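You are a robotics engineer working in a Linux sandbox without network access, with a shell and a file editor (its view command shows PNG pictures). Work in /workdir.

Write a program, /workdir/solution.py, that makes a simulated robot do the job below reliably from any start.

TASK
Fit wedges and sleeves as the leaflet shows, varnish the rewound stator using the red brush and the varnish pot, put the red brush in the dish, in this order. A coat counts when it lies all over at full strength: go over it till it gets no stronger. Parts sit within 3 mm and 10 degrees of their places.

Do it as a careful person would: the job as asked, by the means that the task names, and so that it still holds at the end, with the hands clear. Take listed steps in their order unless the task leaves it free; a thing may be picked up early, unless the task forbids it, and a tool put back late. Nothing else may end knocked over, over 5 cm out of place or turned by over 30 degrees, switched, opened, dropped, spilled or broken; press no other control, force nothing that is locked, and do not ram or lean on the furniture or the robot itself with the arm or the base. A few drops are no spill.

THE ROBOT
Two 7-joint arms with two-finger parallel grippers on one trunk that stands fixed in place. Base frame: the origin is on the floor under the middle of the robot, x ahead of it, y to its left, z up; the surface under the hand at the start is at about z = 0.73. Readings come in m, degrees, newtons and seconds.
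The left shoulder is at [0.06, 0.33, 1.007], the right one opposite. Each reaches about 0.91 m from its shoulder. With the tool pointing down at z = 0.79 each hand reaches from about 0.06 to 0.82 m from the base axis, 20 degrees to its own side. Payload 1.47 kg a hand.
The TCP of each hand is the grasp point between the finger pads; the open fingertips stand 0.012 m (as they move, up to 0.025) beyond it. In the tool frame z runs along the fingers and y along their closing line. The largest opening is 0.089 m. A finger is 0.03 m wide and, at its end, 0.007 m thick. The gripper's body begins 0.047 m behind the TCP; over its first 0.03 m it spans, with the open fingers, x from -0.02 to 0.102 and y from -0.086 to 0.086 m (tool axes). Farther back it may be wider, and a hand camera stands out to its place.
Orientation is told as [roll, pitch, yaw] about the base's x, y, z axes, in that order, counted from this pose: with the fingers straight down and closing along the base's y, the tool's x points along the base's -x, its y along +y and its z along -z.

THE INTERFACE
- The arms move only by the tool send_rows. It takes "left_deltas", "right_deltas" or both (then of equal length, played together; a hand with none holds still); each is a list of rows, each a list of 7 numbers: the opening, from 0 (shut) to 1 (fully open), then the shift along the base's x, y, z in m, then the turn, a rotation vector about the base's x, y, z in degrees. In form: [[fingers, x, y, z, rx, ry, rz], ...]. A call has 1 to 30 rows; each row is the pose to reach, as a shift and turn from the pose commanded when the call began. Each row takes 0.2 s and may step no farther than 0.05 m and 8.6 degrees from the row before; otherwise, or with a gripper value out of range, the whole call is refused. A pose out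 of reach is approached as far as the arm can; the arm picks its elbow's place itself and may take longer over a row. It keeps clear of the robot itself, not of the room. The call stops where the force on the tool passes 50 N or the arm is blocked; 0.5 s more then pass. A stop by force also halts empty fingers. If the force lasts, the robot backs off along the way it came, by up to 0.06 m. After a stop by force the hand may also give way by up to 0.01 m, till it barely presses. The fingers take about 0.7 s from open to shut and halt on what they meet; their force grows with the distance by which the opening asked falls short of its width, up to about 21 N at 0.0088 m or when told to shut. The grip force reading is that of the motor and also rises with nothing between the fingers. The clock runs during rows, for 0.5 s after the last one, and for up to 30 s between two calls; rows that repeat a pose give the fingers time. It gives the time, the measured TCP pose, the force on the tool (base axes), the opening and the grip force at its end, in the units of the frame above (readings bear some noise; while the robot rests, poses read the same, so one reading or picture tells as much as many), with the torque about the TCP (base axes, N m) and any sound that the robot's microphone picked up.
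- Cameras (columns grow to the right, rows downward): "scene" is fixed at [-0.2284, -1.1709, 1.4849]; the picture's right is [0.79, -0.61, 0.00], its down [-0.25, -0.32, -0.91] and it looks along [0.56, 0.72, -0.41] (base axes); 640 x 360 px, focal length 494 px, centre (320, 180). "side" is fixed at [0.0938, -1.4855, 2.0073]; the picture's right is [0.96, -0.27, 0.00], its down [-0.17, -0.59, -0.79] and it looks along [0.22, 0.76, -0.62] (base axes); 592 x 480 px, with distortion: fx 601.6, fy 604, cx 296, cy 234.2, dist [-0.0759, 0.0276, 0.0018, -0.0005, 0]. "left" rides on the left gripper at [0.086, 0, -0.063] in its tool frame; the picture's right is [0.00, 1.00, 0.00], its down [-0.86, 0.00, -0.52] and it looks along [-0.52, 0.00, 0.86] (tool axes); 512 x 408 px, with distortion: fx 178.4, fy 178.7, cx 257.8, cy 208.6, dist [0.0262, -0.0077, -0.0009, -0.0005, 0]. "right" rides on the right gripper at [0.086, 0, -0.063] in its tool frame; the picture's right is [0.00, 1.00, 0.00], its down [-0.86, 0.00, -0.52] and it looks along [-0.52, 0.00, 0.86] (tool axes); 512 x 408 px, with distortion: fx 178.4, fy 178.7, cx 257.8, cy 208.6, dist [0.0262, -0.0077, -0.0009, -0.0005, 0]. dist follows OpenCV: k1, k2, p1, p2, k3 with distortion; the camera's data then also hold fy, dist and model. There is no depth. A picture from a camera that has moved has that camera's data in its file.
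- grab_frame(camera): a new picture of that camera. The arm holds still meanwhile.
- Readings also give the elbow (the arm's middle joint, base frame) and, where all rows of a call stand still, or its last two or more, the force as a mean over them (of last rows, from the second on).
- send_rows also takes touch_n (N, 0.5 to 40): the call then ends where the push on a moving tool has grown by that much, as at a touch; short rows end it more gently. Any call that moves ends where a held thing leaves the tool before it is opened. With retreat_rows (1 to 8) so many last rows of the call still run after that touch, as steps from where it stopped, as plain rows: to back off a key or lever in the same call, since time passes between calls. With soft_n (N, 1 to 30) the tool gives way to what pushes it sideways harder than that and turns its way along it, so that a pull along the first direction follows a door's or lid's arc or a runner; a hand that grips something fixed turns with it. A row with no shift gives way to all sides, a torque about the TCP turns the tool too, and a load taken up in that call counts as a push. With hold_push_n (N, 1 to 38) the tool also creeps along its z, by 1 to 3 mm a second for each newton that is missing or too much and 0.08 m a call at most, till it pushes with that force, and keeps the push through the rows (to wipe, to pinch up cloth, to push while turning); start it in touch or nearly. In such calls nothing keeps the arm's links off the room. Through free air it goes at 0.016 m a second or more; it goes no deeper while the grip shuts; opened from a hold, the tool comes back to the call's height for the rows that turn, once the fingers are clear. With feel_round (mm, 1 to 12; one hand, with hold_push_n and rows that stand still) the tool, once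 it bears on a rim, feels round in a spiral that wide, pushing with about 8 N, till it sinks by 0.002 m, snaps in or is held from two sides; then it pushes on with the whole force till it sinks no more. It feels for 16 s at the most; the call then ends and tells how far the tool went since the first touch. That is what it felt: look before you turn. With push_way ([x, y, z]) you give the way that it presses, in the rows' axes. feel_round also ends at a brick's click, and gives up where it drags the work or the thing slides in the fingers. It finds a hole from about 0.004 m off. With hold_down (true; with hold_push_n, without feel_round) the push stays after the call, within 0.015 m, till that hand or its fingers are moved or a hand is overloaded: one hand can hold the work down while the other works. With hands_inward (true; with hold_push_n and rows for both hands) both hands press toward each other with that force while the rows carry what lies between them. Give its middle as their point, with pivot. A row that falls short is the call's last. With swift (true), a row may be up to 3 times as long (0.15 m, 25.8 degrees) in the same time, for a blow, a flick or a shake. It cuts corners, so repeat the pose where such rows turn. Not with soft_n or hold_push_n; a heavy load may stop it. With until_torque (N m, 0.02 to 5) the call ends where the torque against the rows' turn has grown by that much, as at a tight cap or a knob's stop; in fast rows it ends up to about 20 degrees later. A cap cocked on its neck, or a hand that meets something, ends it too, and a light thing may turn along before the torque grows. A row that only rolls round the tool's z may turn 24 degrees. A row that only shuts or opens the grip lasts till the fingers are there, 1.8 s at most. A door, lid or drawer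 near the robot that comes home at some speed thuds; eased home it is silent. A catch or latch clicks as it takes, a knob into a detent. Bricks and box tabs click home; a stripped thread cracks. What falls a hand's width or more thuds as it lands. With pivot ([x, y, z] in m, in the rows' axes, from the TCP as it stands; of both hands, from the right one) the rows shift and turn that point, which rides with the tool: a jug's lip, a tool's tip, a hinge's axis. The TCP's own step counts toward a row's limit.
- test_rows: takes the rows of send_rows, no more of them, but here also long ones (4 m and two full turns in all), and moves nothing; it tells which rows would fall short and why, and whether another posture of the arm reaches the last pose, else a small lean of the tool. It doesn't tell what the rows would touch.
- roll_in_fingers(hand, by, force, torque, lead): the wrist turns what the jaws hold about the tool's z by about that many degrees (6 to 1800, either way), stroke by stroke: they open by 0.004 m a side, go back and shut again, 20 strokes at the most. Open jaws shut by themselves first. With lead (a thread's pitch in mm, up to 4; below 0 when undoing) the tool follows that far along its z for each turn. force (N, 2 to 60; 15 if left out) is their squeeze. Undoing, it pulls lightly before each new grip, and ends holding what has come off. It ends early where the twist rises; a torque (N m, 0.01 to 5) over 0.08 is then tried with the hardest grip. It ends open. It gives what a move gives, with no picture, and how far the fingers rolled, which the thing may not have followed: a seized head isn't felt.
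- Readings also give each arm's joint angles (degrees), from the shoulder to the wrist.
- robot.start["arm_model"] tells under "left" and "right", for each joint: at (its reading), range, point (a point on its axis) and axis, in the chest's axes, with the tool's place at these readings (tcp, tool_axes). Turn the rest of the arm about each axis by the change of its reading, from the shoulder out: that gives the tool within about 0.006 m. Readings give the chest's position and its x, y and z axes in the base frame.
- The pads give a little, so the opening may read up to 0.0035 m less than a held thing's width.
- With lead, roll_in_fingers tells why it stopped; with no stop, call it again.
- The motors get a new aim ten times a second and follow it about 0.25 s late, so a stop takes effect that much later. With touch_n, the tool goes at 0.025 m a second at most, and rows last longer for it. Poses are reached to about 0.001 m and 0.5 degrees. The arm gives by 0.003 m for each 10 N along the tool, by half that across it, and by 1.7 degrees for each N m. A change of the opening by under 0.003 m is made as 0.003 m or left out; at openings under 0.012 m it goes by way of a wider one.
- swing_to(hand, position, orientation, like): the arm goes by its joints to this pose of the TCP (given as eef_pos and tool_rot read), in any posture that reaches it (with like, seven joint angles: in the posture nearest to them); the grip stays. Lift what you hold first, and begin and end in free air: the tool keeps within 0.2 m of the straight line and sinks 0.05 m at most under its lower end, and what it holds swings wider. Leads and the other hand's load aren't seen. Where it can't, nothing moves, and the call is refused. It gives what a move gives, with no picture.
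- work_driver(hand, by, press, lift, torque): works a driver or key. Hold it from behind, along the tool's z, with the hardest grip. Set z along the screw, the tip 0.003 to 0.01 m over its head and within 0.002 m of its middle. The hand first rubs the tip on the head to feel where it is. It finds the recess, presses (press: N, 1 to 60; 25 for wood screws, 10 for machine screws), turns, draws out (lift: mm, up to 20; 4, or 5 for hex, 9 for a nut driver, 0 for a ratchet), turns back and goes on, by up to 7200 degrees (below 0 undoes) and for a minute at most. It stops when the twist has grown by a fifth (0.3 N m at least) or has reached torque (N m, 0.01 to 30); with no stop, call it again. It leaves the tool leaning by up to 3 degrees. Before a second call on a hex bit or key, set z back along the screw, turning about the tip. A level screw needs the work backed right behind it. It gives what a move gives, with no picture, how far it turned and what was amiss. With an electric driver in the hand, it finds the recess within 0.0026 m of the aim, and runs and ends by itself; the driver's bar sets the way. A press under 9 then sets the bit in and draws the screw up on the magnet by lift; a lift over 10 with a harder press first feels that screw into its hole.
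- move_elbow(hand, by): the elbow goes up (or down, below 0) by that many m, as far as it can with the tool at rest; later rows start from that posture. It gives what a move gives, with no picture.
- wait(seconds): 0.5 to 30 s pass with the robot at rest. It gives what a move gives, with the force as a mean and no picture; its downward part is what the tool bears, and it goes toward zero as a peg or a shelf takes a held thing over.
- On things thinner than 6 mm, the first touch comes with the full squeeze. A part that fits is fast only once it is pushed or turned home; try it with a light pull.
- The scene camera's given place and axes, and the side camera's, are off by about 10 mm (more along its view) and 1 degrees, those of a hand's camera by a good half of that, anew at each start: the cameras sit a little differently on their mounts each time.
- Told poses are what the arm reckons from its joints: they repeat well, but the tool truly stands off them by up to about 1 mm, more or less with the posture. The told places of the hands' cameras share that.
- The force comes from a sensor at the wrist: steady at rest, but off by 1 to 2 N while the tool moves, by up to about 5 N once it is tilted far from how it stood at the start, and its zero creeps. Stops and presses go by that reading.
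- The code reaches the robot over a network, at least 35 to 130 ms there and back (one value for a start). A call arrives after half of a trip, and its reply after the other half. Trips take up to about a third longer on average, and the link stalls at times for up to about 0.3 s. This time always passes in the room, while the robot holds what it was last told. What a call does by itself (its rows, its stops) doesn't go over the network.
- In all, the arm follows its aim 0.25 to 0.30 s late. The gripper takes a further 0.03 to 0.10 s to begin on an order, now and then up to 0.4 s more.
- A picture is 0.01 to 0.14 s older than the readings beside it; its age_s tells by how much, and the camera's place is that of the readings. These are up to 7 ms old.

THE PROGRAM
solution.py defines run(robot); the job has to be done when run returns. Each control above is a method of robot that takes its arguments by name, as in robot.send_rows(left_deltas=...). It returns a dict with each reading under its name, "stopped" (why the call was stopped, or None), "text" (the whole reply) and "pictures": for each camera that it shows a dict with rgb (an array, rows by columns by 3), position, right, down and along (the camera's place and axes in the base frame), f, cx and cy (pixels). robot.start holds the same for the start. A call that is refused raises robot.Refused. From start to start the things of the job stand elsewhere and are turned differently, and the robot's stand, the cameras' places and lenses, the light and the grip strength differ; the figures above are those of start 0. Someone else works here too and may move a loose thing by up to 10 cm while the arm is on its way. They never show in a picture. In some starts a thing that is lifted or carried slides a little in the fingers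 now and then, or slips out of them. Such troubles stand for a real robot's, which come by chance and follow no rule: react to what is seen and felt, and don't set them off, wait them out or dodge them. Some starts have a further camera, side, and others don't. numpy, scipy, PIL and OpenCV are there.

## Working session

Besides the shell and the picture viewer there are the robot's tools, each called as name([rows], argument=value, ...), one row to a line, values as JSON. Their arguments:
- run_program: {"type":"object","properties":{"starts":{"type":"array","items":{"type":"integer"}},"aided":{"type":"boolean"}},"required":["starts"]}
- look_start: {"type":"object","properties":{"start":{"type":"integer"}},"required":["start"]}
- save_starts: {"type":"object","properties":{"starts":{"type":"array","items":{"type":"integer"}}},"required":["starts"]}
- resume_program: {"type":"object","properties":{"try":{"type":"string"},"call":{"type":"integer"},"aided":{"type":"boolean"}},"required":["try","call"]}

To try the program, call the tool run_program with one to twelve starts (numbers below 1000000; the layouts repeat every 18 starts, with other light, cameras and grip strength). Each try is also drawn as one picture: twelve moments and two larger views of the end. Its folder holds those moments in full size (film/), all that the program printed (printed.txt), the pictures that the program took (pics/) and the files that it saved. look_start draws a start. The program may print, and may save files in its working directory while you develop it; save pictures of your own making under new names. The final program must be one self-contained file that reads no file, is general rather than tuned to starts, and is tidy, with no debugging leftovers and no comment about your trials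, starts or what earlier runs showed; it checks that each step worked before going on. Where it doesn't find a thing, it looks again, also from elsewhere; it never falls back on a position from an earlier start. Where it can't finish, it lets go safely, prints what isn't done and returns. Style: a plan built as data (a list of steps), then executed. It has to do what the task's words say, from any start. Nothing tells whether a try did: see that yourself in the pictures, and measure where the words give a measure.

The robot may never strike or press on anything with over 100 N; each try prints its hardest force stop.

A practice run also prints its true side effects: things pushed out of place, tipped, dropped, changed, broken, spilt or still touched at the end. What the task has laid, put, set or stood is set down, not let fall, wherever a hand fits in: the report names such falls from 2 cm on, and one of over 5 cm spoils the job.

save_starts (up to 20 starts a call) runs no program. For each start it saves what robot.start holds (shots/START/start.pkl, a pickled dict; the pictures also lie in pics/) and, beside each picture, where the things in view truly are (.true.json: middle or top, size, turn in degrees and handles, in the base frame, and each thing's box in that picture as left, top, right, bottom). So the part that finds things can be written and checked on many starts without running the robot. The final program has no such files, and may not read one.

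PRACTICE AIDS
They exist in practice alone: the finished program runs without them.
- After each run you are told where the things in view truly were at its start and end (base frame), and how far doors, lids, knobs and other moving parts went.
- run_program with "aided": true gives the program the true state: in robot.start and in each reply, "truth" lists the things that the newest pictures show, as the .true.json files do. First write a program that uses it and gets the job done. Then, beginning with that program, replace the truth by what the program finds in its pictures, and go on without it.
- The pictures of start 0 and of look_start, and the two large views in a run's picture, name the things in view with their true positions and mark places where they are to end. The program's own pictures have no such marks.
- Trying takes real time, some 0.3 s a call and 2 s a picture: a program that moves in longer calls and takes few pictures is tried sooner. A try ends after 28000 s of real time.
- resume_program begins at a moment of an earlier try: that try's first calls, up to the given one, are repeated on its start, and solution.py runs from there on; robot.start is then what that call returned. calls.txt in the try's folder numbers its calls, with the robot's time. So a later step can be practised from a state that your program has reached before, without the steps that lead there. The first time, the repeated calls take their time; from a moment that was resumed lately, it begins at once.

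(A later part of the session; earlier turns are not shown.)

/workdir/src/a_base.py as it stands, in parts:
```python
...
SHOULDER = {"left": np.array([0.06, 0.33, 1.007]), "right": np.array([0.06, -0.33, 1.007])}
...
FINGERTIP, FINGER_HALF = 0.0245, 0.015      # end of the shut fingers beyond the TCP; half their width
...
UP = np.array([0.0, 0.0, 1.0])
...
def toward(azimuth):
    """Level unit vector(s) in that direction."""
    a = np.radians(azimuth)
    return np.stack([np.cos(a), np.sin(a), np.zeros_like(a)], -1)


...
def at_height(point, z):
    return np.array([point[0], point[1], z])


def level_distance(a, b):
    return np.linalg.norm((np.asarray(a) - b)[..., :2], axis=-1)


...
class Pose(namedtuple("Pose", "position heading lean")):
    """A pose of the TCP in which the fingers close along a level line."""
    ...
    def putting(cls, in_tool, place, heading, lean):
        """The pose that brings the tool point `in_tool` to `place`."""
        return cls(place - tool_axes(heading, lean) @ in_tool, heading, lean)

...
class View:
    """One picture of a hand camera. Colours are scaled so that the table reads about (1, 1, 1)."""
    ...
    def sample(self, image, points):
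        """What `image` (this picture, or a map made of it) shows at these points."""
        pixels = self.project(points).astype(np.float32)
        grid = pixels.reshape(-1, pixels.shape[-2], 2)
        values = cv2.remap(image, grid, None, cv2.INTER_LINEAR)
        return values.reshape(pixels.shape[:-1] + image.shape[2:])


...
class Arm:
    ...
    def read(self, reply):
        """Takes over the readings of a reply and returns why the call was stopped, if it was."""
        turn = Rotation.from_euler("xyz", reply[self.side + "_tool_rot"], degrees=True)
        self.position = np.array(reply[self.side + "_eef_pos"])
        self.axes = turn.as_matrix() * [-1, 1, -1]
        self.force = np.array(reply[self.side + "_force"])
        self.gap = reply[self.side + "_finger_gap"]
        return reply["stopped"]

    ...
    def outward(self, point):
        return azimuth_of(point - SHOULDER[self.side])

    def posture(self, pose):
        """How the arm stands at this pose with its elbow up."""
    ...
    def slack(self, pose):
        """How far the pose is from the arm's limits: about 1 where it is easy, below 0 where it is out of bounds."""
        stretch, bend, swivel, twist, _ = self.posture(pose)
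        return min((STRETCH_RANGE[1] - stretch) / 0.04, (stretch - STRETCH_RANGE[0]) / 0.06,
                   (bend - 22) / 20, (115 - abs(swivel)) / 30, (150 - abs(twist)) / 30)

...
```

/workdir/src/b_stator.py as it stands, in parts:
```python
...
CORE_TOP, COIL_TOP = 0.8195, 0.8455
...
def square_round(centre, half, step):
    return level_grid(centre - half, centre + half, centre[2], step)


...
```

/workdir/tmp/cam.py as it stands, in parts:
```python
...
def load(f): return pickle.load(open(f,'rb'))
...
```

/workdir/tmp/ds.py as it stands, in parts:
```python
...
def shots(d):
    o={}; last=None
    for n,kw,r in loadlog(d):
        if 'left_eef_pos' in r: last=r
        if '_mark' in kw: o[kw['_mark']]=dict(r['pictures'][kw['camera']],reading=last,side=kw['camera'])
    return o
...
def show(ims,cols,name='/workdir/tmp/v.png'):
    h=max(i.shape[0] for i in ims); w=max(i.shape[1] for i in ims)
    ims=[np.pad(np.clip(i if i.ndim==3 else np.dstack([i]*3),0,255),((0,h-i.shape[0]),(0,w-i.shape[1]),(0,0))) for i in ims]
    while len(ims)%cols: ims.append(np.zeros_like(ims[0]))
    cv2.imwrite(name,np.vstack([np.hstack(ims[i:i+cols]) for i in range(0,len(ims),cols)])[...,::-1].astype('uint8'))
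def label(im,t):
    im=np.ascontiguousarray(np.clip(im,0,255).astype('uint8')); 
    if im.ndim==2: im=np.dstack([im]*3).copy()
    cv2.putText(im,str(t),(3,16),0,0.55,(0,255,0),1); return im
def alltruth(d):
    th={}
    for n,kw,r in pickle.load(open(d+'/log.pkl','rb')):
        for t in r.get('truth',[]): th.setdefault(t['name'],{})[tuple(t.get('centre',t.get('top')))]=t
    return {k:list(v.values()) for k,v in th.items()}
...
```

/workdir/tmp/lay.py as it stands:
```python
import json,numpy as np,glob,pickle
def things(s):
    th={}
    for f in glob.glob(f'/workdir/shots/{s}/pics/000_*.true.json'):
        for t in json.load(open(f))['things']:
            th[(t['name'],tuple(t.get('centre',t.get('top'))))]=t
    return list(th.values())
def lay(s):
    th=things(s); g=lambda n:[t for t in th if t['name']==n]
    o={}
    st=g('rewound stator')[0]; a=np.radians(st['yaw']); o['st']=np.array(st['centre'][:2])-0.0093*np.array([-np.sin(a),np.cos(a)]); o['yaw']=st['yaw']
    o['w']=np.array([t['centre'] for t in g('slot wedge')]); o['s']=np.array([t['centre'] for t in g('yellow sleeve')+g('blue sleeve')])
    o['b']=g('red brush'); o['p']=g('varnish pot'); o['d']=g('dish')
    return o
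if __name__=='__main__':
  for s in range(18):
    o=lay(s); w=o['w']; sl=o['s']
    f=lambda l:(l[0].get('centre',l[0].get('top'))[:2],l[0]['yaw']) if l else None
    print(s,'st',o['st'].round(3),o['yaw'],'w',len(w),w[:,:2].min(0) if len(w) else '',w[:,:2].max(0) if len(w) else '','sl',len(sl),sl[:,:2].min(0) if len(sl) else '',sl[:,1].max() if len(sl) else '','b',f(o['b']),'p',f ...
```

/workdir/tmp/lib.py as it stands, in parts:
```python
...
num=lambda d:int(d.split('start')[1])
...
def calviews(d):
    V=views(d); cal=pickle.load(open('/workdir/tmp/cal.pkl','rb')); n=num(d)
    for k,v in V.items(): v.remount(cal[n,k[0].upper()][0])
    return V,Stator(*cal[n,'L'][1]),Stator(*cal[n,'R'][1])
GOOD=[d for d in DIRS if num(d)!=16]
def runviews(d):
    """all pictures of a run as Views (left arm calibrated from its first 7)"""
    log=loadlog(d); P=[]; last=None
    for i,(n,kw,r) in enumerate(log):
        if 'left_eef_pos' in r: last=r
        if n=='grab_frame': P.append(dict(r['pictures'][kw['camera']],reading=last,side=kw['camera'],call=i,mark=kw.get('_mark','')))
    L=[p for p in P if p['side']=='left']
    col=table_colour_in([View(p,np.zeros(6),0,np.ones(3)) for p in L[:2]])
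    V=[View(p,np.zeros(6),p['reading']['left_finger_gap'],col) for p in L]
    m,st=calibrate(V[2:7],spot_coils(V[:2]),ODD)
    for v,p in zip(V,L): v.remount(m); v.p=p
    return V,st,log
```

```bash
cd /workdir/tmp; cat > b1.py <<'E'
from lib import *
ims=[]
for d in GOOD:
    s=shots(d); print(num(d),list(s))
for d in GOOD[:4]:
    s=shots(d)
    for k in ('rs0','rs1','rs2'):
        ims.append(label(s[k]['rgb'],f'{num(d)} {k}'))
show(ims,3)
E
python b1.py; python lay.py
```

```text
0 ['rs0', 'rs1', 'rs2', 'ls0', 'ls1', 'lc0', 'lc1', 'lc2', 'lc3', 'lc4', 'lc5', 'ls2', 'lr0', 'lr1', 'lr2', 'rc0', 'rc1', 'rc2', 'rc3', 'rb', 'rp', 'rd']
1 ['rs0', 'rs1', 'rs2', 'ls0', 'ls1', 'lc0', 'lc1', 'lc2', 'lc3', 'lc4', 'lc5', 'ls2', 'lr0', 'lr1', 'lr2', 'rc0', 'rc1', 'rc2', 'rc3', 'rb', 'rp', 'rd']
2 ['rs0', 'rs1', 'rs2', 'ls0', 'ls1', 'lc0', 'lc1', 'lc2', 'lc3', 'lc4', 'lc5', 'ls2', 'lr0', 'lr1', 'lr2', 'rc0', 'rc1', 'rc2', 'rc3', 'rb', 'rp']
3 ['rs0', 'rs1', 'rs2', 'ls0', 'ls1', 'lc0', 'lc1', 'lc2', 'lc3', 'lc4', 'lc5', 'ls2', 'lr0', 'lr1', 'lr2', 'rc0', 'rc1', 'rc2', 'rc3', 'rb', 'rp']
5 ['rs0', 'rs1', 'rs2', 'ls0', 'ls1', 'lc0', 'lc1', 'lc2', 'lc3', 'lc4', 'lc5', 'ls2', 'lr0', 'lr1', 'lr2', 'rc0', 'rc1', 'rc2', 'rc3', 'rb', 'rp', 'rd']
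6 ['rs0', 'rs1', 'rs2', 'ls0', 'ls1', 'lc0', 'lc1', 'lc2', 'lc3', 'lc4', 'lc5', 'ls2', 'lr0', 'lr1', 'lr2', 'rc0', 'rc1', 'rc2', 'rc3', 'rb', 'rp', 'rd']
7 ['rs0', 'rs1', 'rs2', 'ls0', 'ls1', 'lc0', 'lc1', 'lc2', 'lc3', 'lc4', 'lc5', 'ls2', 'lr0', 'lr1', 'lr2', 'rc0', 'rc1', 'rc2', 'rc3', 'rb', 'rp']
8 ['rs0', 'rs1', 'rs2', 'ls0', 'ls1', 'lc0', 'lc1', 'lc2', 'lc3', 'lc4', 'lc5', 'ls2', 'lr0', 'lr1', 'lr2', 'rc0', 'rc1', 'rc2', 'rc3', 'rb', 'rp', 'rd']
9 ['rs0', 'rs1', 'rs2', 'ls0', 'ls1', 'lc0', 'lc1', 'lc2', 'lc3', 'lc4', 'lc5', 'ls2', 'lr0', 'lr1', 'lr2', 'rc0', 'rc1', 'rc2', 'rc3', 'rb', 'rp', 'rd']
11 ['rs0', 'rs1', 'rs2', 'ls0', 'ls1', 'lc0', 'lc1', 'lc2', 'lc3', 'lc4', 'lc5', 'ls2', 'lr0', 'lr1', 'lr2', 'rc0', 'rc1', 'rc2', 'rc3', 'rb', 'rp', 'rd']
12 ['rs0', 'rs1', 'rs2', 'ls0', 'ls1', 'lc0', 'lc1', 'lc2', 'lc3', 'lc4', 'lc5', 'ls2', 'lr0', 'lr1', 'lr2', 'rc0', 'rc1', 'rc2', 'rc3', 'rb', 'rp', 'rd']
13 ['rs0', 'rs1', 'rs2', 'ls0', 'ls1', 'lc0', 'lc1', 'lc2', 'lc3', 'lc4', 'lc5', 'ls2', 'lr0', 'lr1', 'lr2', 'rc0', 'rc1', 'rc2', 'rc3', 'rb', 'rp']
17 ['rs0', 'rs1', 'rs2', 'ls0', 'ls1', 'lc0', 'lc1', 'lc2', 'lc3', 'lc4', 'lc5', 'ls2', 'lr0', 'lr1', 'lr2', 'rc0', 'rc1', 'rc2', 'rc3', 'rb', 'rp', 'rd']
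0 st [ 0.451 -0.016] -162.0 w 3 [0.538 0.195] [0.578 0.231] sl 4 [0.4   0.141] 0.249 b ([0.381, -0.341], 135.0) p ([0.621, -0.261], -121.0) d ([0.6, -0.409], -106.0)
1 st [ 0.545 -0.014] 148.0 w 9 [0.592 0.159] [0.678 0.231] sl 4 [0.5   0.141] 0.249 b ([0.62, -0.243], -168.0) p ([0.83, -0.222], 171.0) d None
2 st [0.657 0.15 ] 100.0 w 9 [0.642 0.309] [0.728 0.381] sl 4 [0.55  0.291] 0.399 b ([0.495, -0.122], 100.0) p ([0.83, -0.099], 83.0) d None
3 st [0.657 0.183] -179.0 w 9 [0.592 0.309] [0.678 0.381] sl 4 [0.5   0.291] 0.399 b ([0.536, -0.098], 71.0) p ([0.666, -0.105], 18.0) d None
4 st [0.447 0.097] -170.0 w 9 [0.542 0.259] [0.628 0.331] sl 4 [0.45  0.241] 0.349 b ([0.424, -0.267], 124.0) p ([0.646, -0.138], -59.0) d None
5 st [ 0.62  -0.033] 106.0 w 5 [0.588 0.109] [0.628 0.181] sl 4 [0.45  0.091] 0.199 b ([0.359, 0.047], -96.0) p ([0.413, -0.356], -16.0) d ([0.633, -0.392], -66.0)
6 st [0.556 0.007] 88.0 w 6 [0.592 0.159] [0.678 0.231] sl 4 [0.5   0.141] 0.249 b ([0.467, -0.247], 116.0) p ([0.609, -0.286], -139.0) d ([0.742, -0.282], 2.0)
7 st [0.516 0.077] -95.0 w 9 [0.542 0.259] [0.628 0.331] sl 4 [0.45  0.241] 0.349 b ([0.521, -0.087], -177.0) p ([0.716, -0.191], -44.0) d None
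8 st [0.541 0.014] -173.0 w 6 [0.642 0.209] [0.728 0.281] sl 4 [0.55  0.191] 0.299 b ([0.588, -0.297], -84.0) p ([0.783, -0.2], 165.0) d ([0.74, -0.353], -114.0)
9 st [ 0.634 -0.059] -16.0 w 8 [0.592 0.159] [0.678 0.231] sl 4 [0.5   0.141] 0.249 b ([0.441, -0.225], 58.0) p ([0.598, -0.255], -162.0) d ([0.65, -0.425], -90.0)
10 st [ 0.586 -0.065] 107.0 w 5 [0.538 0.109] [0.578 0.181] sl 4 [0.4   0.091] 0.199 b ([0.423, -0.272], -8.0) p ([0.587, -0.27], -166.0) d ([0.54, -0.412], -75.0)
11 st [0.723 0.017] -167.0 w 6 [0.642 0.159] [0.728 0.231] sl 4 [0.55  0.141] 0.249 b ([0.511, -0.349], 117.0) p ([0.638, -0.295], -66.0) d ([0.674, -0.43], -90.0)
12 st [ 0.466 -0.028] 94.0 w 6 [0.588 0.109] [0.628 0.181] sl 4 [0.45  0.091] 0.199 b ([0.508, -0.292], 64.0) p ([0.642, -0.346], 83.0) d ([0.619, -0.466], -93.0)
13 st [ 0.517 -0.005] -95.0 w 9 [0.492 0.209] [0.578 0.281] sl 4 [0.4   0.191] 0.299 b ([0.317, 0.061], -89.0) p ([0.63, -0.203], -72.0) d None
14 st [ 0.597 -0.064] 118.0 w 9 [0.492 0.109] [0.578 0.181] sl 4 [0.4   0.091] 0.199 b ([0.409, -0.333], -152.0) p ([0.584, -0.288], 106.0) d None
15 st [ 0.523 -0.022] -109.0 w 0   sl 4 [0.45  0.141] 0.249 b ([0.412, -0.265], 117.0) p ([0.703, -0.249], 115.0) d ([0.607, -0.402], -70.0)
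16 st [ 0.596 -0.1  ] -115.0 w 9 [0.542 0.109] [0.628 0.181] sl 4 [0.45  0.091] 0.199 b ([0.478, -0.283], 0.0) p ([0.713, -0.327], -171.0) d None
17 st [ 0.661 -0.013] -2.0 w 5 [0.638 0.159] [0.678 0.231] sl 4 [0.5   0.141] 0.249 b ([0.548, -0.274], -153.0) p ([0.707, -0.26], -170.0) d ([0.644, -0.427], -69.0)
```

View /workdir/tmp/v.png

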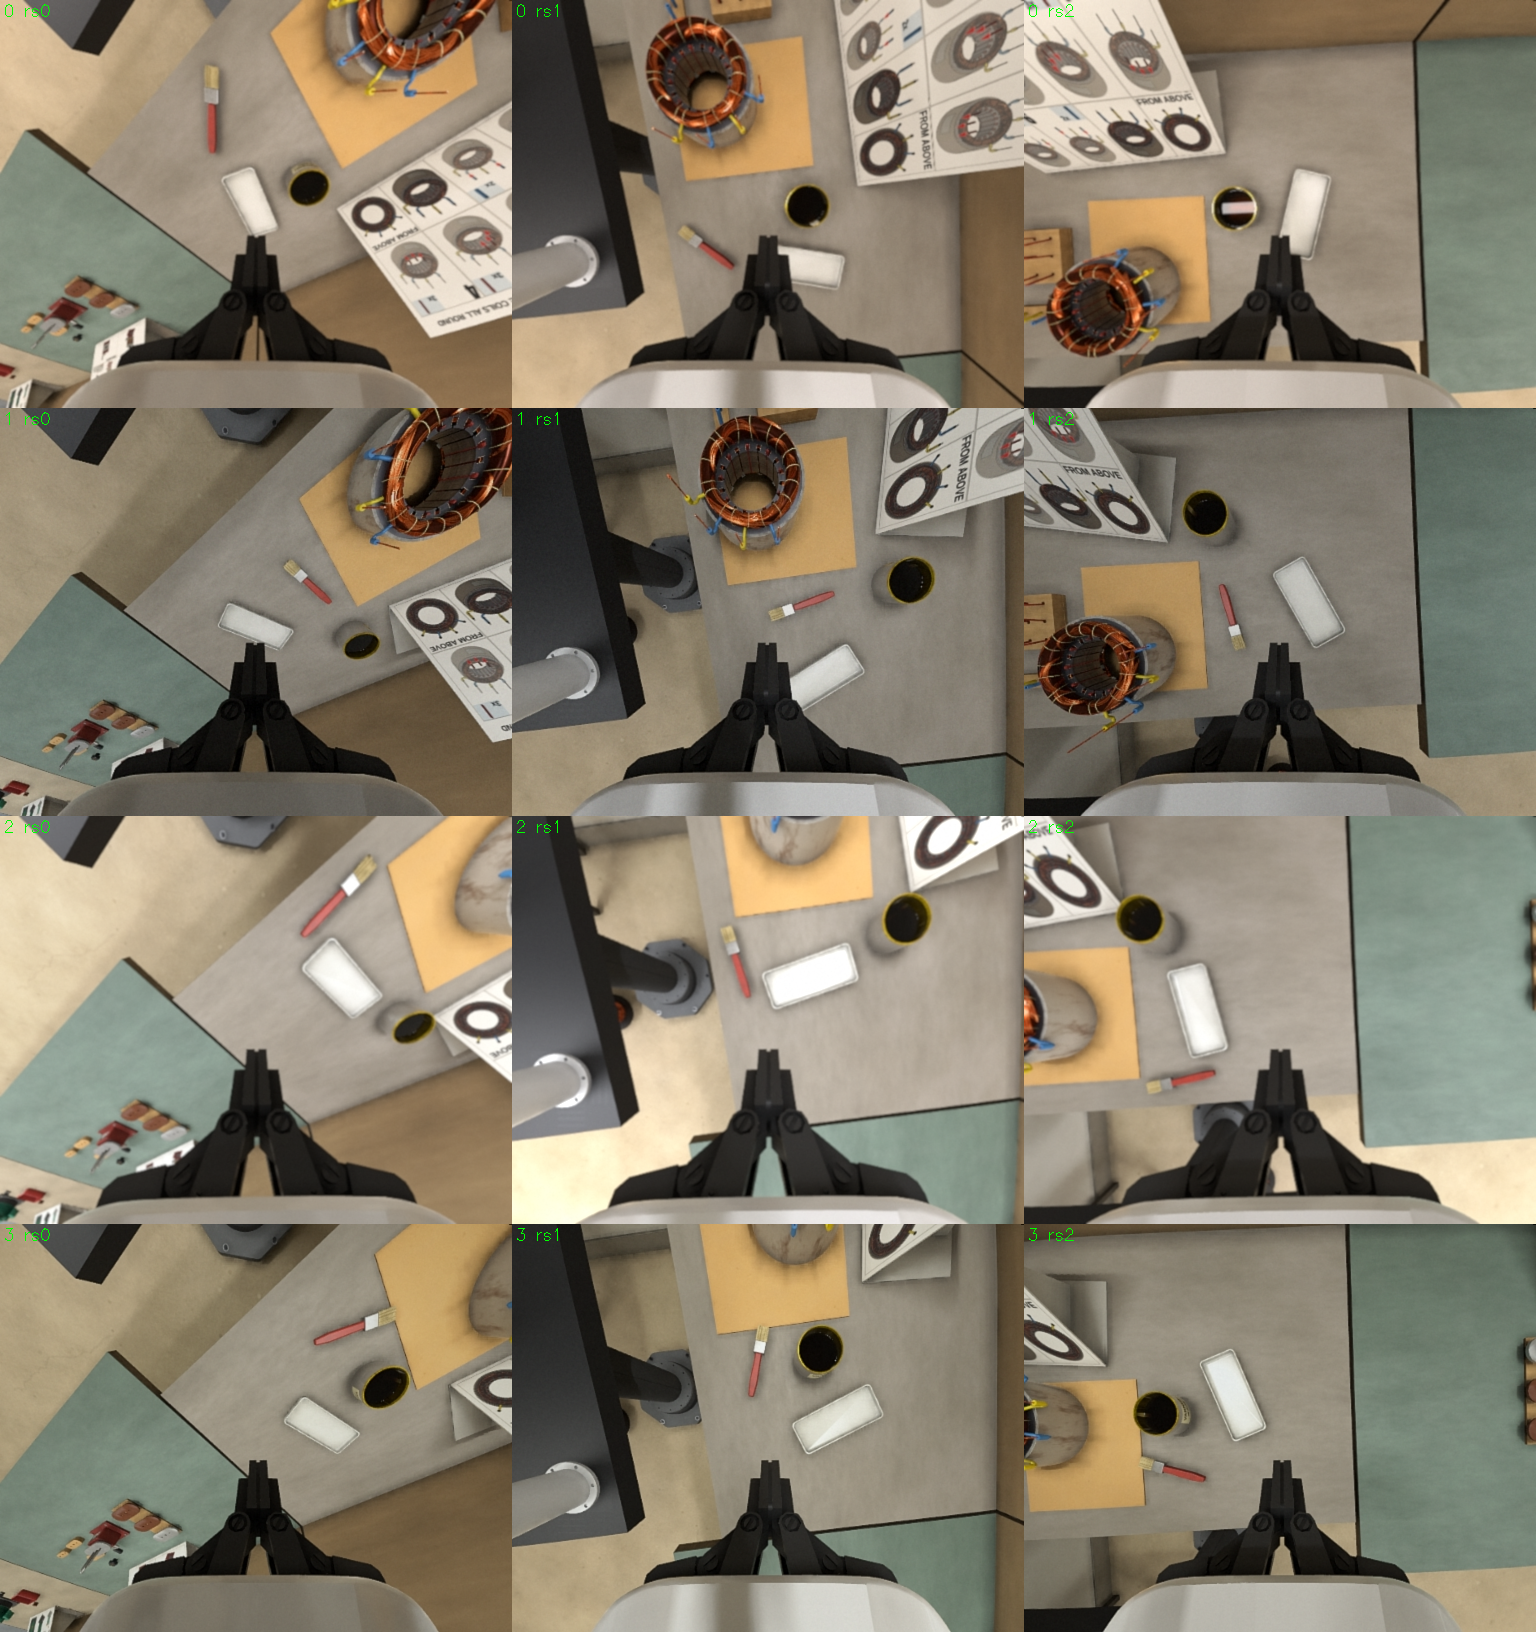

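```bash
cd /workdir/tmp; cat > b2.py <<'E'
from lib import *
ims=[]
for d in GOOD[:12]:
    V,sl,sr=calviews(d); th=alltruth(d)
    b=th['red brush'][0]; a=b['yaw']
    u,w=np.mgrid[-100:100:.4,-25:25:.4]/1000
    g=at_height(b['centre'],0.741)+u.T[...,None]*toward(a)+w.T[...,None]*toward(a-90)
    v=V['rb']; im=v.sample(v.rgb,g)*130
    for k in range(0,500,25): im[:4 if k!=250 else 12,k]=(0,0,255)
    ims.append(label(im,num(d)))
show(ims,3,'/workdir/tmp/v.png')
ims=[]
for d in GOOD[:12]:
    V,sl,sr=calviews(d); th=alltruth(d)
    if 'dish' in th and 'rd' in V:
        b=th['dish'][0]; a=b['yaw']+90
        u,w=np.mgrid[-125:125:.5,-62:62:.5]/1000
        g=at_height(b['top'],0.745)+u.T[...,None]*toward(a)+w.T[...,None]*toward(a-90)
        v=V['rd']; im=v.sample(v.rgb,g)*110
        for k in range(10,500,20): im[:4 if k!=250 else 12,k]=(0,0,255)
        ims.append(label(im,num(d)))
for d in GOOD[:12:2]:
    V,sl,sr=calviews(d); th=alltruth(d)
    b=th['varnish pot'][0]
    u,w=np.mgrid[-125:125:.5,-62:62:.5]/1000
    g=at_height(b['centre'],0.792)+u.T[...,None]*toward(0)+w.T[...,None]*toward(-90)
    v=V['rp']; im=v.sample(v.rgb,g)*110
    for k in range(10,500,20): im[:4 if k!=250 else 12,k]=(0,0,255)
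    ims.append(label(im,num(d)))
show(ims,3,'/workdir/tmp/v2.png')
E
python b2.py
```

```text
(no output)
```

View /workdir/tmp/v.png

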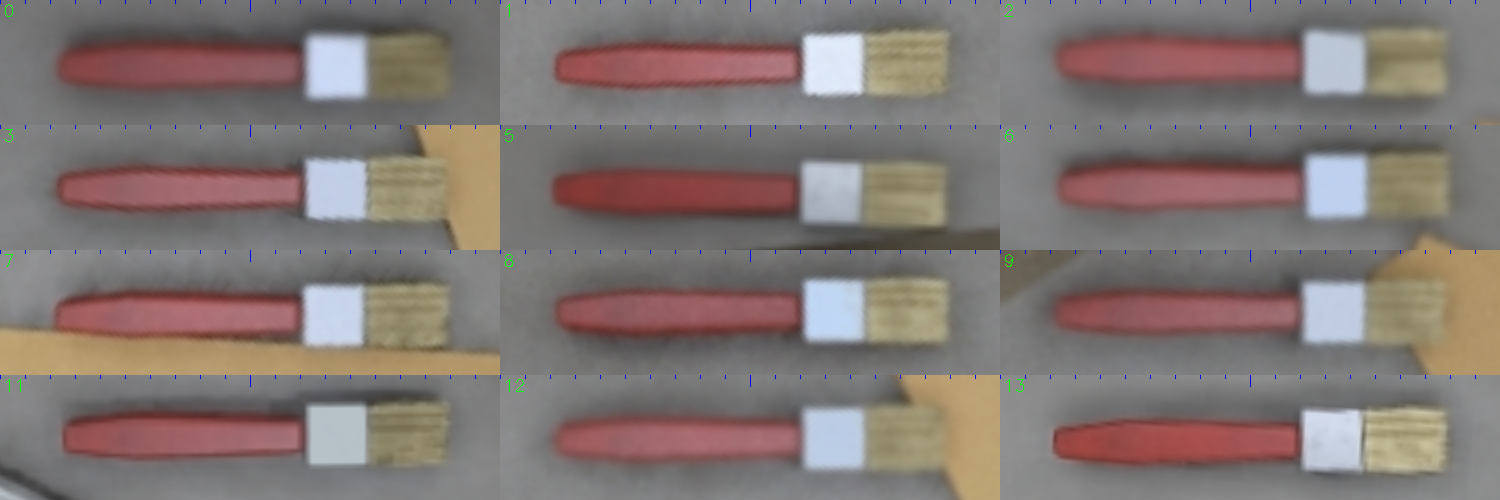

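View /workdir/tmp/v2.png

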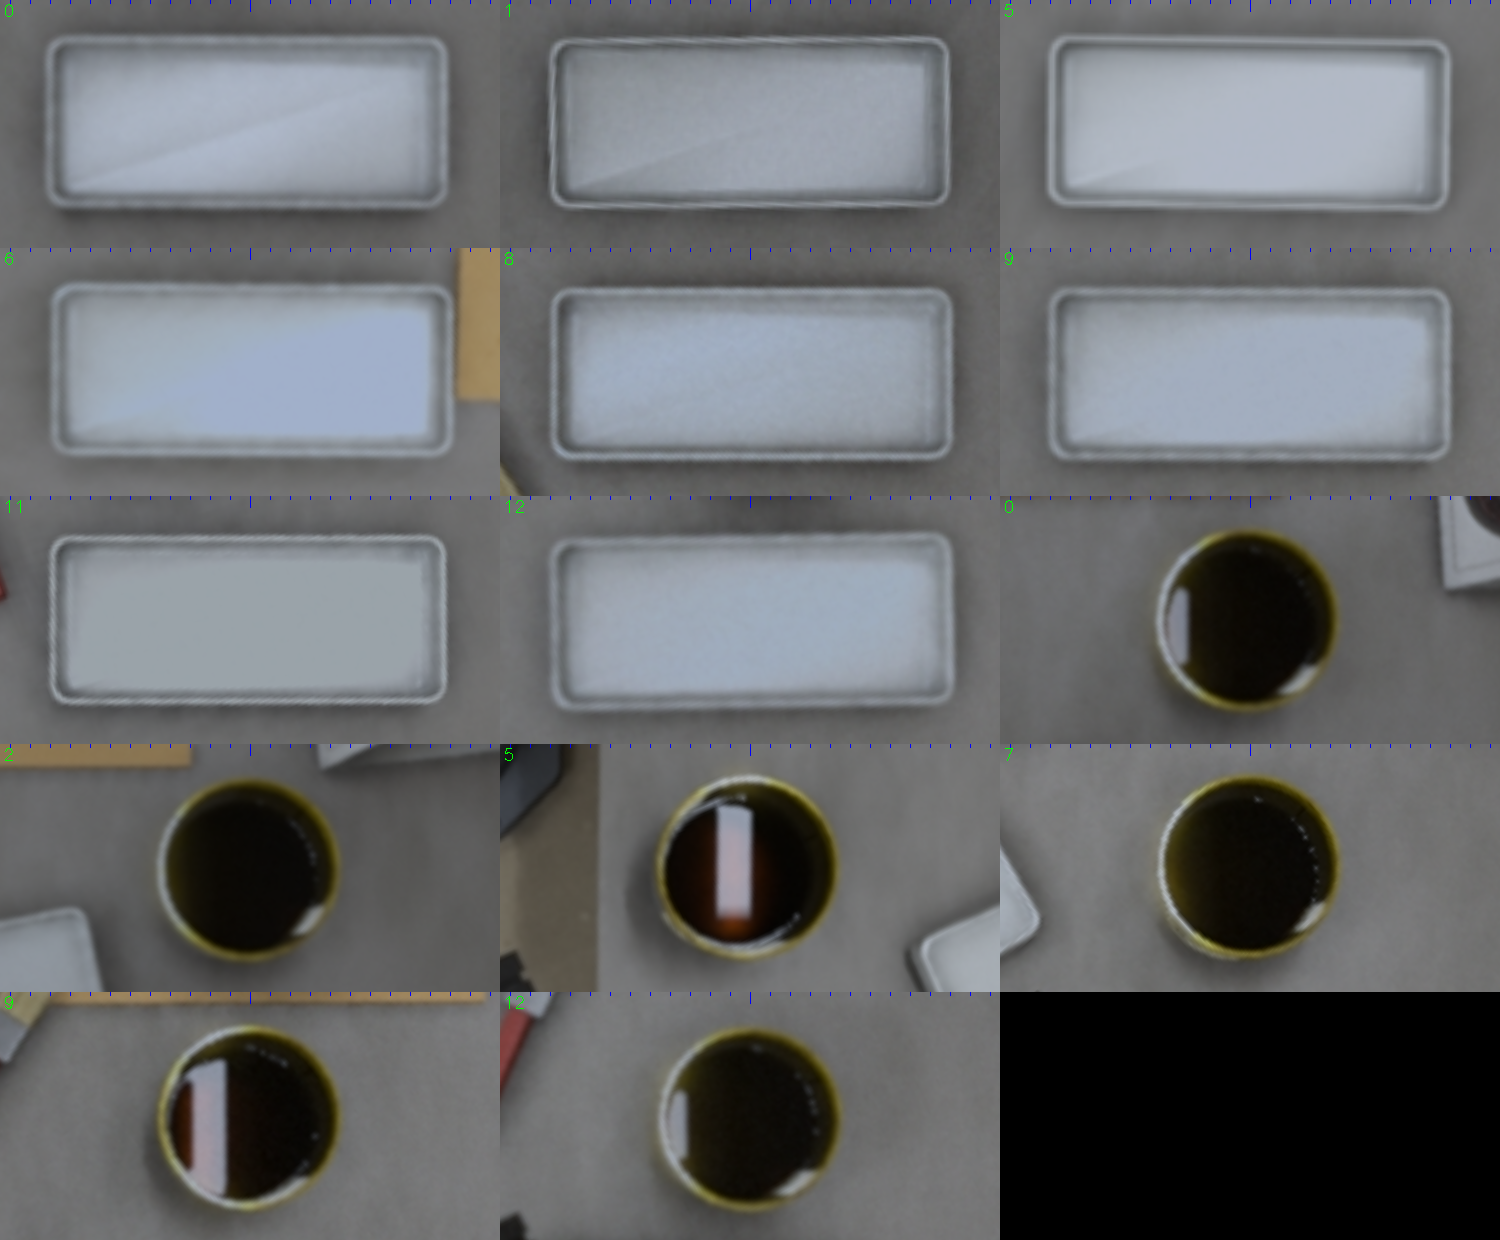

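```bash
cd /workdir; ls runs; ls runs/011*/ runs/011*/pics | head -60; cat runs/011*/printed.txt | tail -30
```

```text
002_start0
003_start0
004_start0
005_start0
006_start0
007_start0
008_start0
009_start0
010_start0
011_start0
012_start0
013_start0
014_start0
015_start1
015_start11
016_start0
016_start12
016_start13
016_start16
016_start17
016_start2
016_start3
016_start5
016_start6
016_start7
016_start8
016_start9
017_start0
018_start0
019_start0
020_start0
021_start11
021_start13
021_start16
021_start17
021_start2
021_start3
021_start5
021_start9
022_start23
022_start29
runs/011_start0/:
calls.txt
film
film.png
o0.pkl
o1.pkl
o2.pkl
o3.pkl
pics
printed.txt
solution.py
w.pkl

runs/011_start0/pics:
036_left.json
036_left.png
053_right.json
053_right.png
058_left.json
058_left.png
075_right.json
075_right.png
080_left.json
080_left.png
096_right.json
096_right.png
100_left.json
100_left.png
stopped stopped in row 2 (right hand): the force on the tool changed by as much as was asked; the commanded pose now lies on the row's line, as far along as the tool got
touch [ 0.5233 -0.0162  0.844 ] [-0.4 -0.2  0. ]
None [-2.000e-04  0.000e+00  8.436e-01] [ 0.1 -0.7  2.4] 57.3
[([0.417, 0.047, 0.923], 9.0, 93)]
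None [0.000e+00 1.000e-04 8.437e-01] [-1.4  0.1  2.1] 64.0
[([0.418, -0.078, 0.923], 12.0, 93)]
None [0.000e+00 3.000e-04 8.435e-01] [ 0.  -1.7  2.2] 70.6
[([0.526, -0.016, 0.923], 2.0, 93)]
77
right_grip_force: 20.8
right_joint angles: [11.9, -10.3, -6.5, 137.0, -29.8, 9.3, -147.3]
right_elbow: [0.0601, -0.3361, 1.3051]
right joints allow a turn about the tool's z of: [360.0, -30.0]
chest position: [0.0002, -0.0001, 1.007]
chest axes: [[1.0, 0.0, 0.0], [0.0, 1.0, 0.0], [0.0, 0.0, 1.0]]
stopped stopped in row 2 (right hand): the force on the tool changed by as much as was asked; the commanded pose now lies on the row's line, as far along as the tool got
touch [ 0.3796 -0.0158  0.8407] [ 0.1 -0.7  0. ]
None [-0.      0.001   0.8406] [-0.6 -1.   2.4] 96.7
[([0.489, -0.078, 0.923], -2.0, 92)]
None [0.000e+00 6.000e-04 8.403e-01] [ 0.8 -1.4  2. ] 103.3
[([0.489, 0.047, 0.923], -4.0, 92)]
None [-3.000e-04  4.000e-04  8.404e-01] [0.2 0.7 1.7] 110.0
[([0.381, -0.015, 0.923], 6.0, 93)]
touch [0.4518 0.0552 0.8386] [ 0.3 -0.4 -1.1]
None [-3.000e-04  1.100e-03  8.368e-01] [-0.4  0.4  1.8] 136.6
[([0.391, -0.051, 0.923], 12.0, 93)]
None [-1.000e-04  1.000e-04  8.371e-01] [ 0.1 -1.4  2. ] 143.2
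[([0.516, -0.052, 0.923], 3.0, 93)]
None [-4.000e-04 -1.000e-04  8.371e-01] [ 1.1 -0.9  1.7] 149.8
[([0.453, 0.056, 0.923], 4.0, 93)]
```

```bash
cd /workdir/tmp; cat > b3.py <<'E'
from lib import *
import json
ims=[]
for n in ('036','058','080','100'):
    f=f'/workdir/runs/011_start0/pics/{n}_left'
    p=json.load(open(f+'.json')); 
    if n=='036': print(p)
    p['rgb']=cv2.imread(f+'.png')[...,::-1]
    v=View(p,np.array([3.65e-3,2.8e-3,1.8e-3,0,0,0]),0,np.ones(3))
    g=square_round(np.array([0.4515,-0.0165,0.8455]),0.11,0.0003)
    ims.append(label(v.sample(v.rgb,g),n))
show(ims,2)
E
python b3.py
```

```text
{'position': [0.4525, -0.0003, 1.0006], 'right': [-1.0, 0.0036, -0.0], 'down': [0.0036, 0.9973, -0.0722], 'along': [-0.0003, -0.0722, -0.9974], 'f': 178.4, 'cx': 257.8, 'cy': 208.6, 'fy': 178.7, 'dist': [0.0262, -0.0077, -0.0009, -0.0005, 0], 'model': 'radial', 'age_s': 0.048}
```

View /workdir/tmp/v.png

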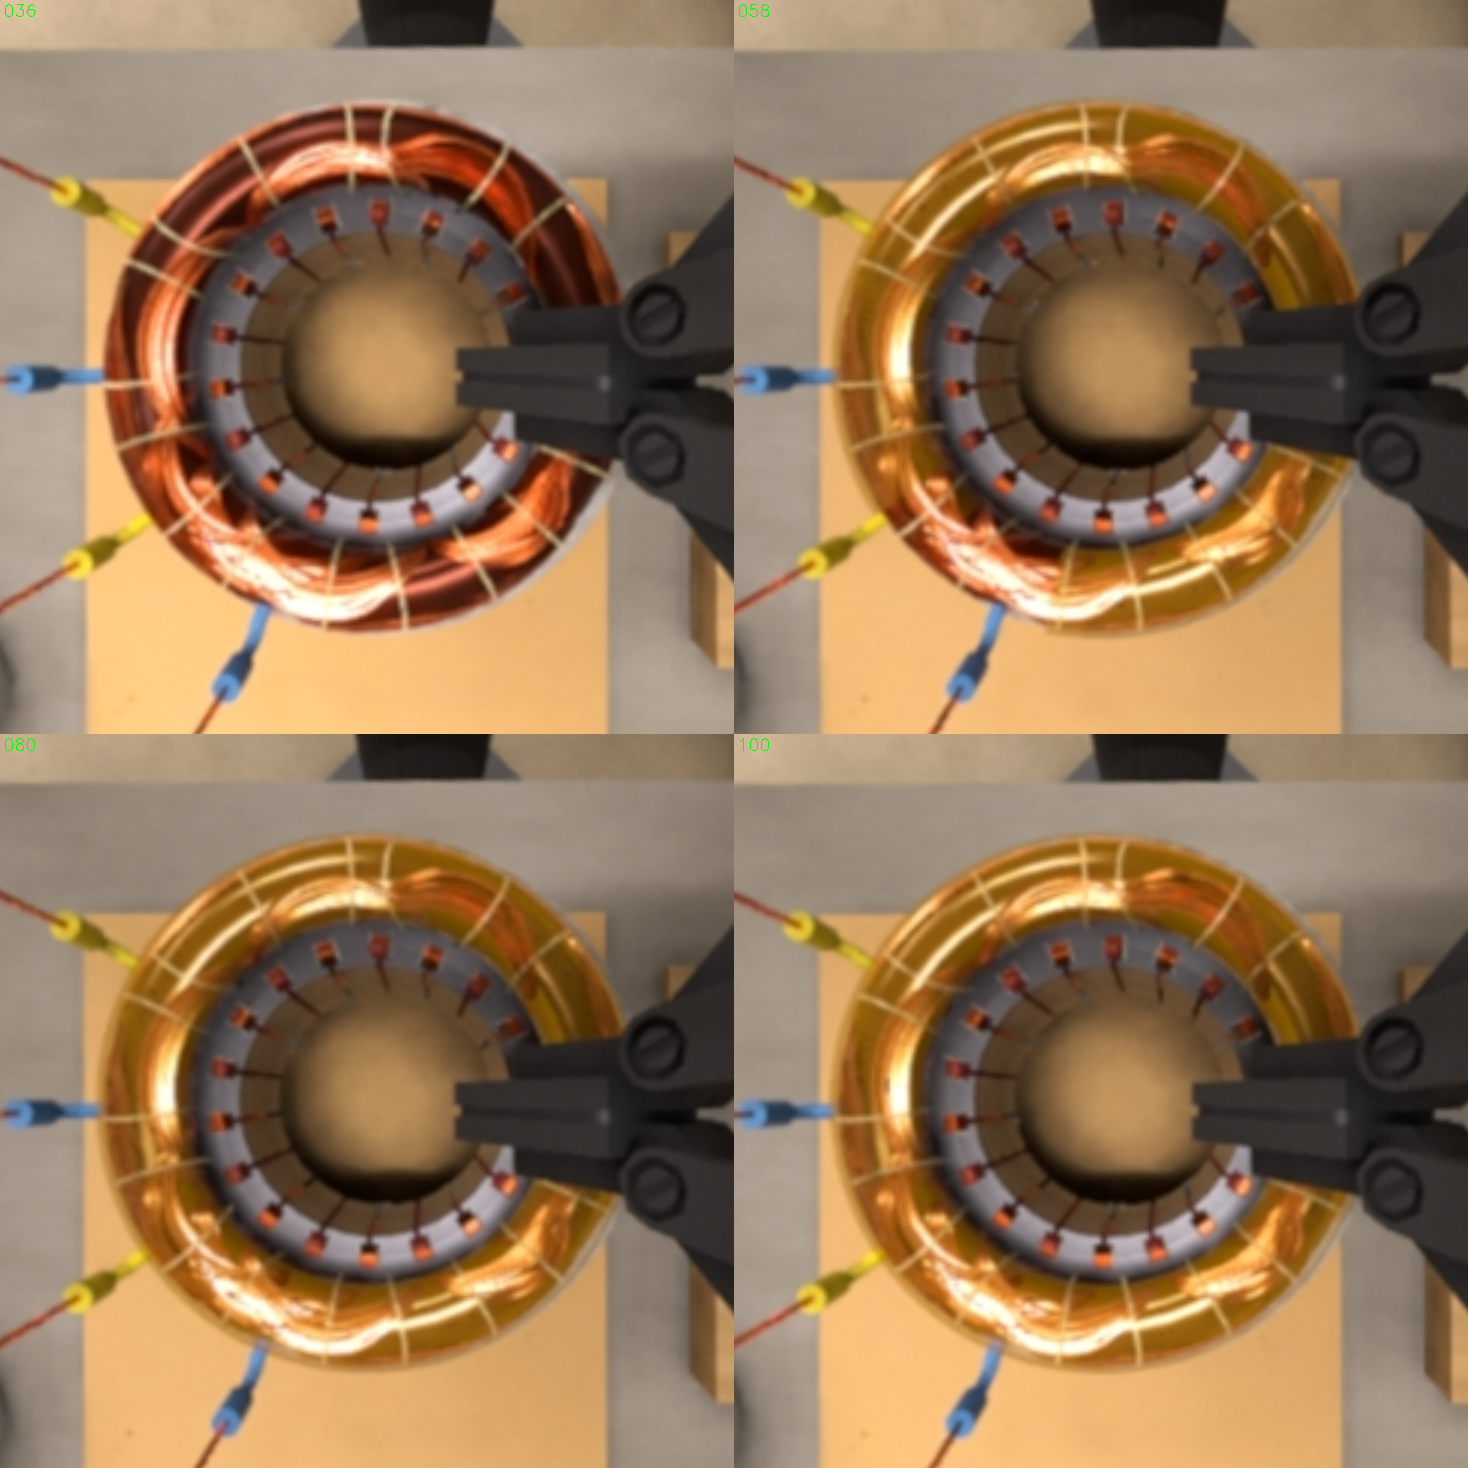

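```bash
cd /workdir/tmp
cat > b4.py <<'E'
from lib import *
class FR:
    start={s+k:v for s in('left','right') for k,v in {'_tool_rot':[0,0,0],'_eef_pos':[.3,0,1.2],'_force':[0,0,0],'_finger_gap':0}.items()}
R=Arm(FR,'right')
def tipof(g): 
    d=np.array([np.cos(np.radians(g)),0,np.sin(np.radians(g))]); low=np.array([-np.sin(np.radians(g)),0,np.cos(np.radians(g))])
    drop=FINGERTIP*np.cos(np.radians(g))+FINGER_HALF*np.sin(np.radians(g))
    grip=np.array([0,0,FINGERTIP-0.0125]) 
    return grip+d*0.124
for s in range(18):
    o=lay(s); C=np.append(o['st'],COIL_TOP); P=at_height(o['p'][0]['centre'],0.755)
    out=[]
    for g in (45,30,15):
        t=tipof(g); le=g-90
        for sg in (1,-1):
            hs=R.outward(C)+sg*np.arange(90,180,5.)
            sc=[min(R.slack(Pose.putting(t,C+.07*toward(a),h,le)) for a in range(0,360,30)) for h in hs]
            k=np.argmax(sc)
            if sg==1:
                hp=R.outward(P)+sg*np.arange(60,180,5.)
                sp=[min(R.slack(Pose.putting(t,P+z*UP,h,le)) for z in (0,.06,.15)) for h in hp]; j=np.argmax(sp)
                far=R.posture(Pose.putting(t,C+.07*toward(R.outward(C)),hs[k],le))
                out.append(f'g{g}: {sc[k]:.2f}@{90+5*k} (st {far.stretch:.3f} b{far.bend:.0f} sw{far.swivel:.0f} tw{far.twist:.0f}) pot {sp[j]:.2f}@{60+5*j}')
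    print(s,f'{level_distance(C,SHOULDER["right"]):.2f}',' | '.join(out))
E
python b4.py
```

```text
Traceback (most recent call last):
  File "/workdir/tmp/b4.py", line 4, in <module>
    R=Arm(FR,'right')
  File "/workdir/src/a_base.py", line 180, in __init__
    self.read(robot.start)
    ~~~~~~~~~^^^^^^^^^^^^^
  File "/workdir/src/a_base.py", line 190, in read
    return reply["stopped"]
           ~~~~~^^^^^^^^^^^
KeyError: 'stopped'
```

```bash
cd /workdir/tmp; cat >> lib.py <<'E'
class FR:
    start={'stopped':None,**{s+k:v for s in('left','right') for k,v in {'_tool_rot':[0,0,0],'_eef_pos':[.3,0,1.2],'_force':[0,0,0],'_finger_gap':0}.items()}}
E
sed -i '2,3d' b4.py; python b4.py
```

```text
0 0.50 g45: 2.19@95 (st 0.540 b81 sw-44 tw64) pot 2.19@100 | g30: 1.86@95 (st 0.544 b89 sw-56 tw56) pot 1.94@95 | g15: 1.54@95 (st 0.549 b98 sw-66 tw51) pot 1.61@95
1 0.58 g45: 1.71@110 (st 0.561 b70 sw-49 tw76) pot 0.56@145 | g30: 1.55@110 (st 0.554 b75 sw-64 tw65) pot 0.92@140 | g15: 1.27@105 (st 0.571 b88 sw-73 tw57) pot 0.74@130
2 0.77 g45: 0.02@150 (st 0.632 b43 sw-37 tw125) pot 0.41@150 | g30: 0.38@145 (st 0.618 b38 sw-68 tw92) pot 0.65@145 | g15: 0.26@140 (st 0.615 b47 sw-92 tw69) pot 0.63@135
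3 0.79 g45: -0.21@160 (st 0.639 b38 sw-27 tw141) pot 1.77@115 | g30: 0.09@150 (st 0.628 b33 sw-64 tw99) pot 1.61@110 | g15: 0.10@145 (st 0.624 b41 sw-93 tw70) pot 1.37@105
4 0.58 g45: 1.75@110 (st 0.559 b70 sw-49 tw76) pot 1.95@110 | g30: 1.55@110 (st 0.552 b75 sw-64 tw65) pot 1.72@105 | g15: 1.27@105 (st 0.570 b88 sw-73 tw57) pot 1.49@100
5 0.63 g45: 1.27@120 (st 0.580 b62 sw-50 tw86) pot 2.91@60 | g30: 1.35@120 (st 0.567 b65 sw-68 tw71) pot 2.71@60 | g15: 1.00@115 (st 0.578 b78 sw-80 tw60) pot 2.52@60
6 0.60 g45: 1.62@115 (st 0.565 b65 sw-50 tw80) pot 2.27@95 | g30: 1.44@115 (st 0.555 b70 sw-66 tw67) pot 1.94@95 | g15: 1.13@110 (st 0.569 b83 sw-77 tw58) pot 1.70@90
7 0.61 g45: 1.46@120 (st 0.561 b61 sw-51 tw83) pot 1.58@120 | g30: 1.45@115 (st 0.564 b70 sw-66 tw68) pot 1.51@115 | g15: 1.14@110 (st 0.578 b83 sw-77 tw60) pot 1.24@110
8 0.59 g45: 1.69@115 (st 0.558 b65 sw-50 tw79) pot 0.96@135 | g30: 1.55@110 (st 0.565 b75 sw-64 tw66) pot 1.21@130 | g15: 1.13@110 (st 0.562 b83 sw-77 tw57) pot 0.99@120
9 0.64 g45: 1.24@125 (st 0.569 b57 sw-51 tw88) pot 2.27@95 | g30: 1.35@120 (st 0.568 b65 sw-68 tw71) pot 2.00@90 | g15: 1.00@115 (st 0.579 b78 sw-80 tw61) pot 1.71@90
10 0.59 g45: 1.70@115 (st 0.555 b65 sw-50 tw79) pot 2.30@90 | g30: 1.56@110 (st 0.563 b75 sw-64 tw66) pot 2.05@90 | g15: 1.18@105 (st 0.580 b88 sw-74 tw59) pot 1.73@90
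11 0.75 g45: 0.17@145 (st 0.625 b45 sw-41 tw117) pot 2.10@105 | g30: 0.49@140 (st 0.612 b44 sw-69 tw88) pot 1.83@100 | g15: 0.43@135 (st 0.612 b54 sw-90 tw68) pot 1.60@95
12 0.51 g45: 2.18@100 (st 0.529 b76 sw-46 tw66) pot 2.10@105 | g30: 1.86@95 (st 0.548 b89 sw-56 tw57) pot 1.82@100 | g15: 1.54@95 (st 0.553 b98 sw-66 tw52) pot 1.59@95
13 0.56 g45: 1.90@110 (st 0.545 b69 sw-49 tw74) pot 2.11@105 | g30: 1.65@105 (st 0.557 b80 sw-61 tw63) pot 1.82@100 | g15: 1.28@105 (st 0.556 b88 sw-73 tw55) pot 1.59@95
14 0.60 g45: 1.66@115 (st 0.565 b65 sw-50 tw80) pot 2.35@90 | g30: 1.45@115 (st 0.555 b70 sw-66 tw67) pot 2.06@90 | g15: 1.13@110 (st 0.569 b83 sw-77 tw58) pot 1.81@85
15 0.56 g45: 1.90@110 (st 0.542 b69 sw-49 tw74) pot 1.76@115 | g30: 1.65@105 (st 0.553 b80 sw-61 tw62) pot 1.61@110 | g15: 1.31@100 (st 0.573 b93 sw-70 tw56) pot 1.37@105
16 0.58 g45: 1.69@115 (st 0.550 b65 sw-50 tw78) pot 1.65@115 | g30: 1.56@110 (st 0.558 b75 sw-64 tw65) pot 1.59@110 | g15: 1.26@105 (st 0.575 b88 sw-74 tw58) pot 1.30@105
17 0.68 g45: 0.92@130 (st 0.595 b54 sw-49 tw96) pot 1.70@115 | g30: 1.14@130 (st 0.577 b54 sw-71 tw76) pot 1.61@110 | g15: 0.80@120 (st 0.598 b72 sw-82 tw65) pot 1.34@105
```

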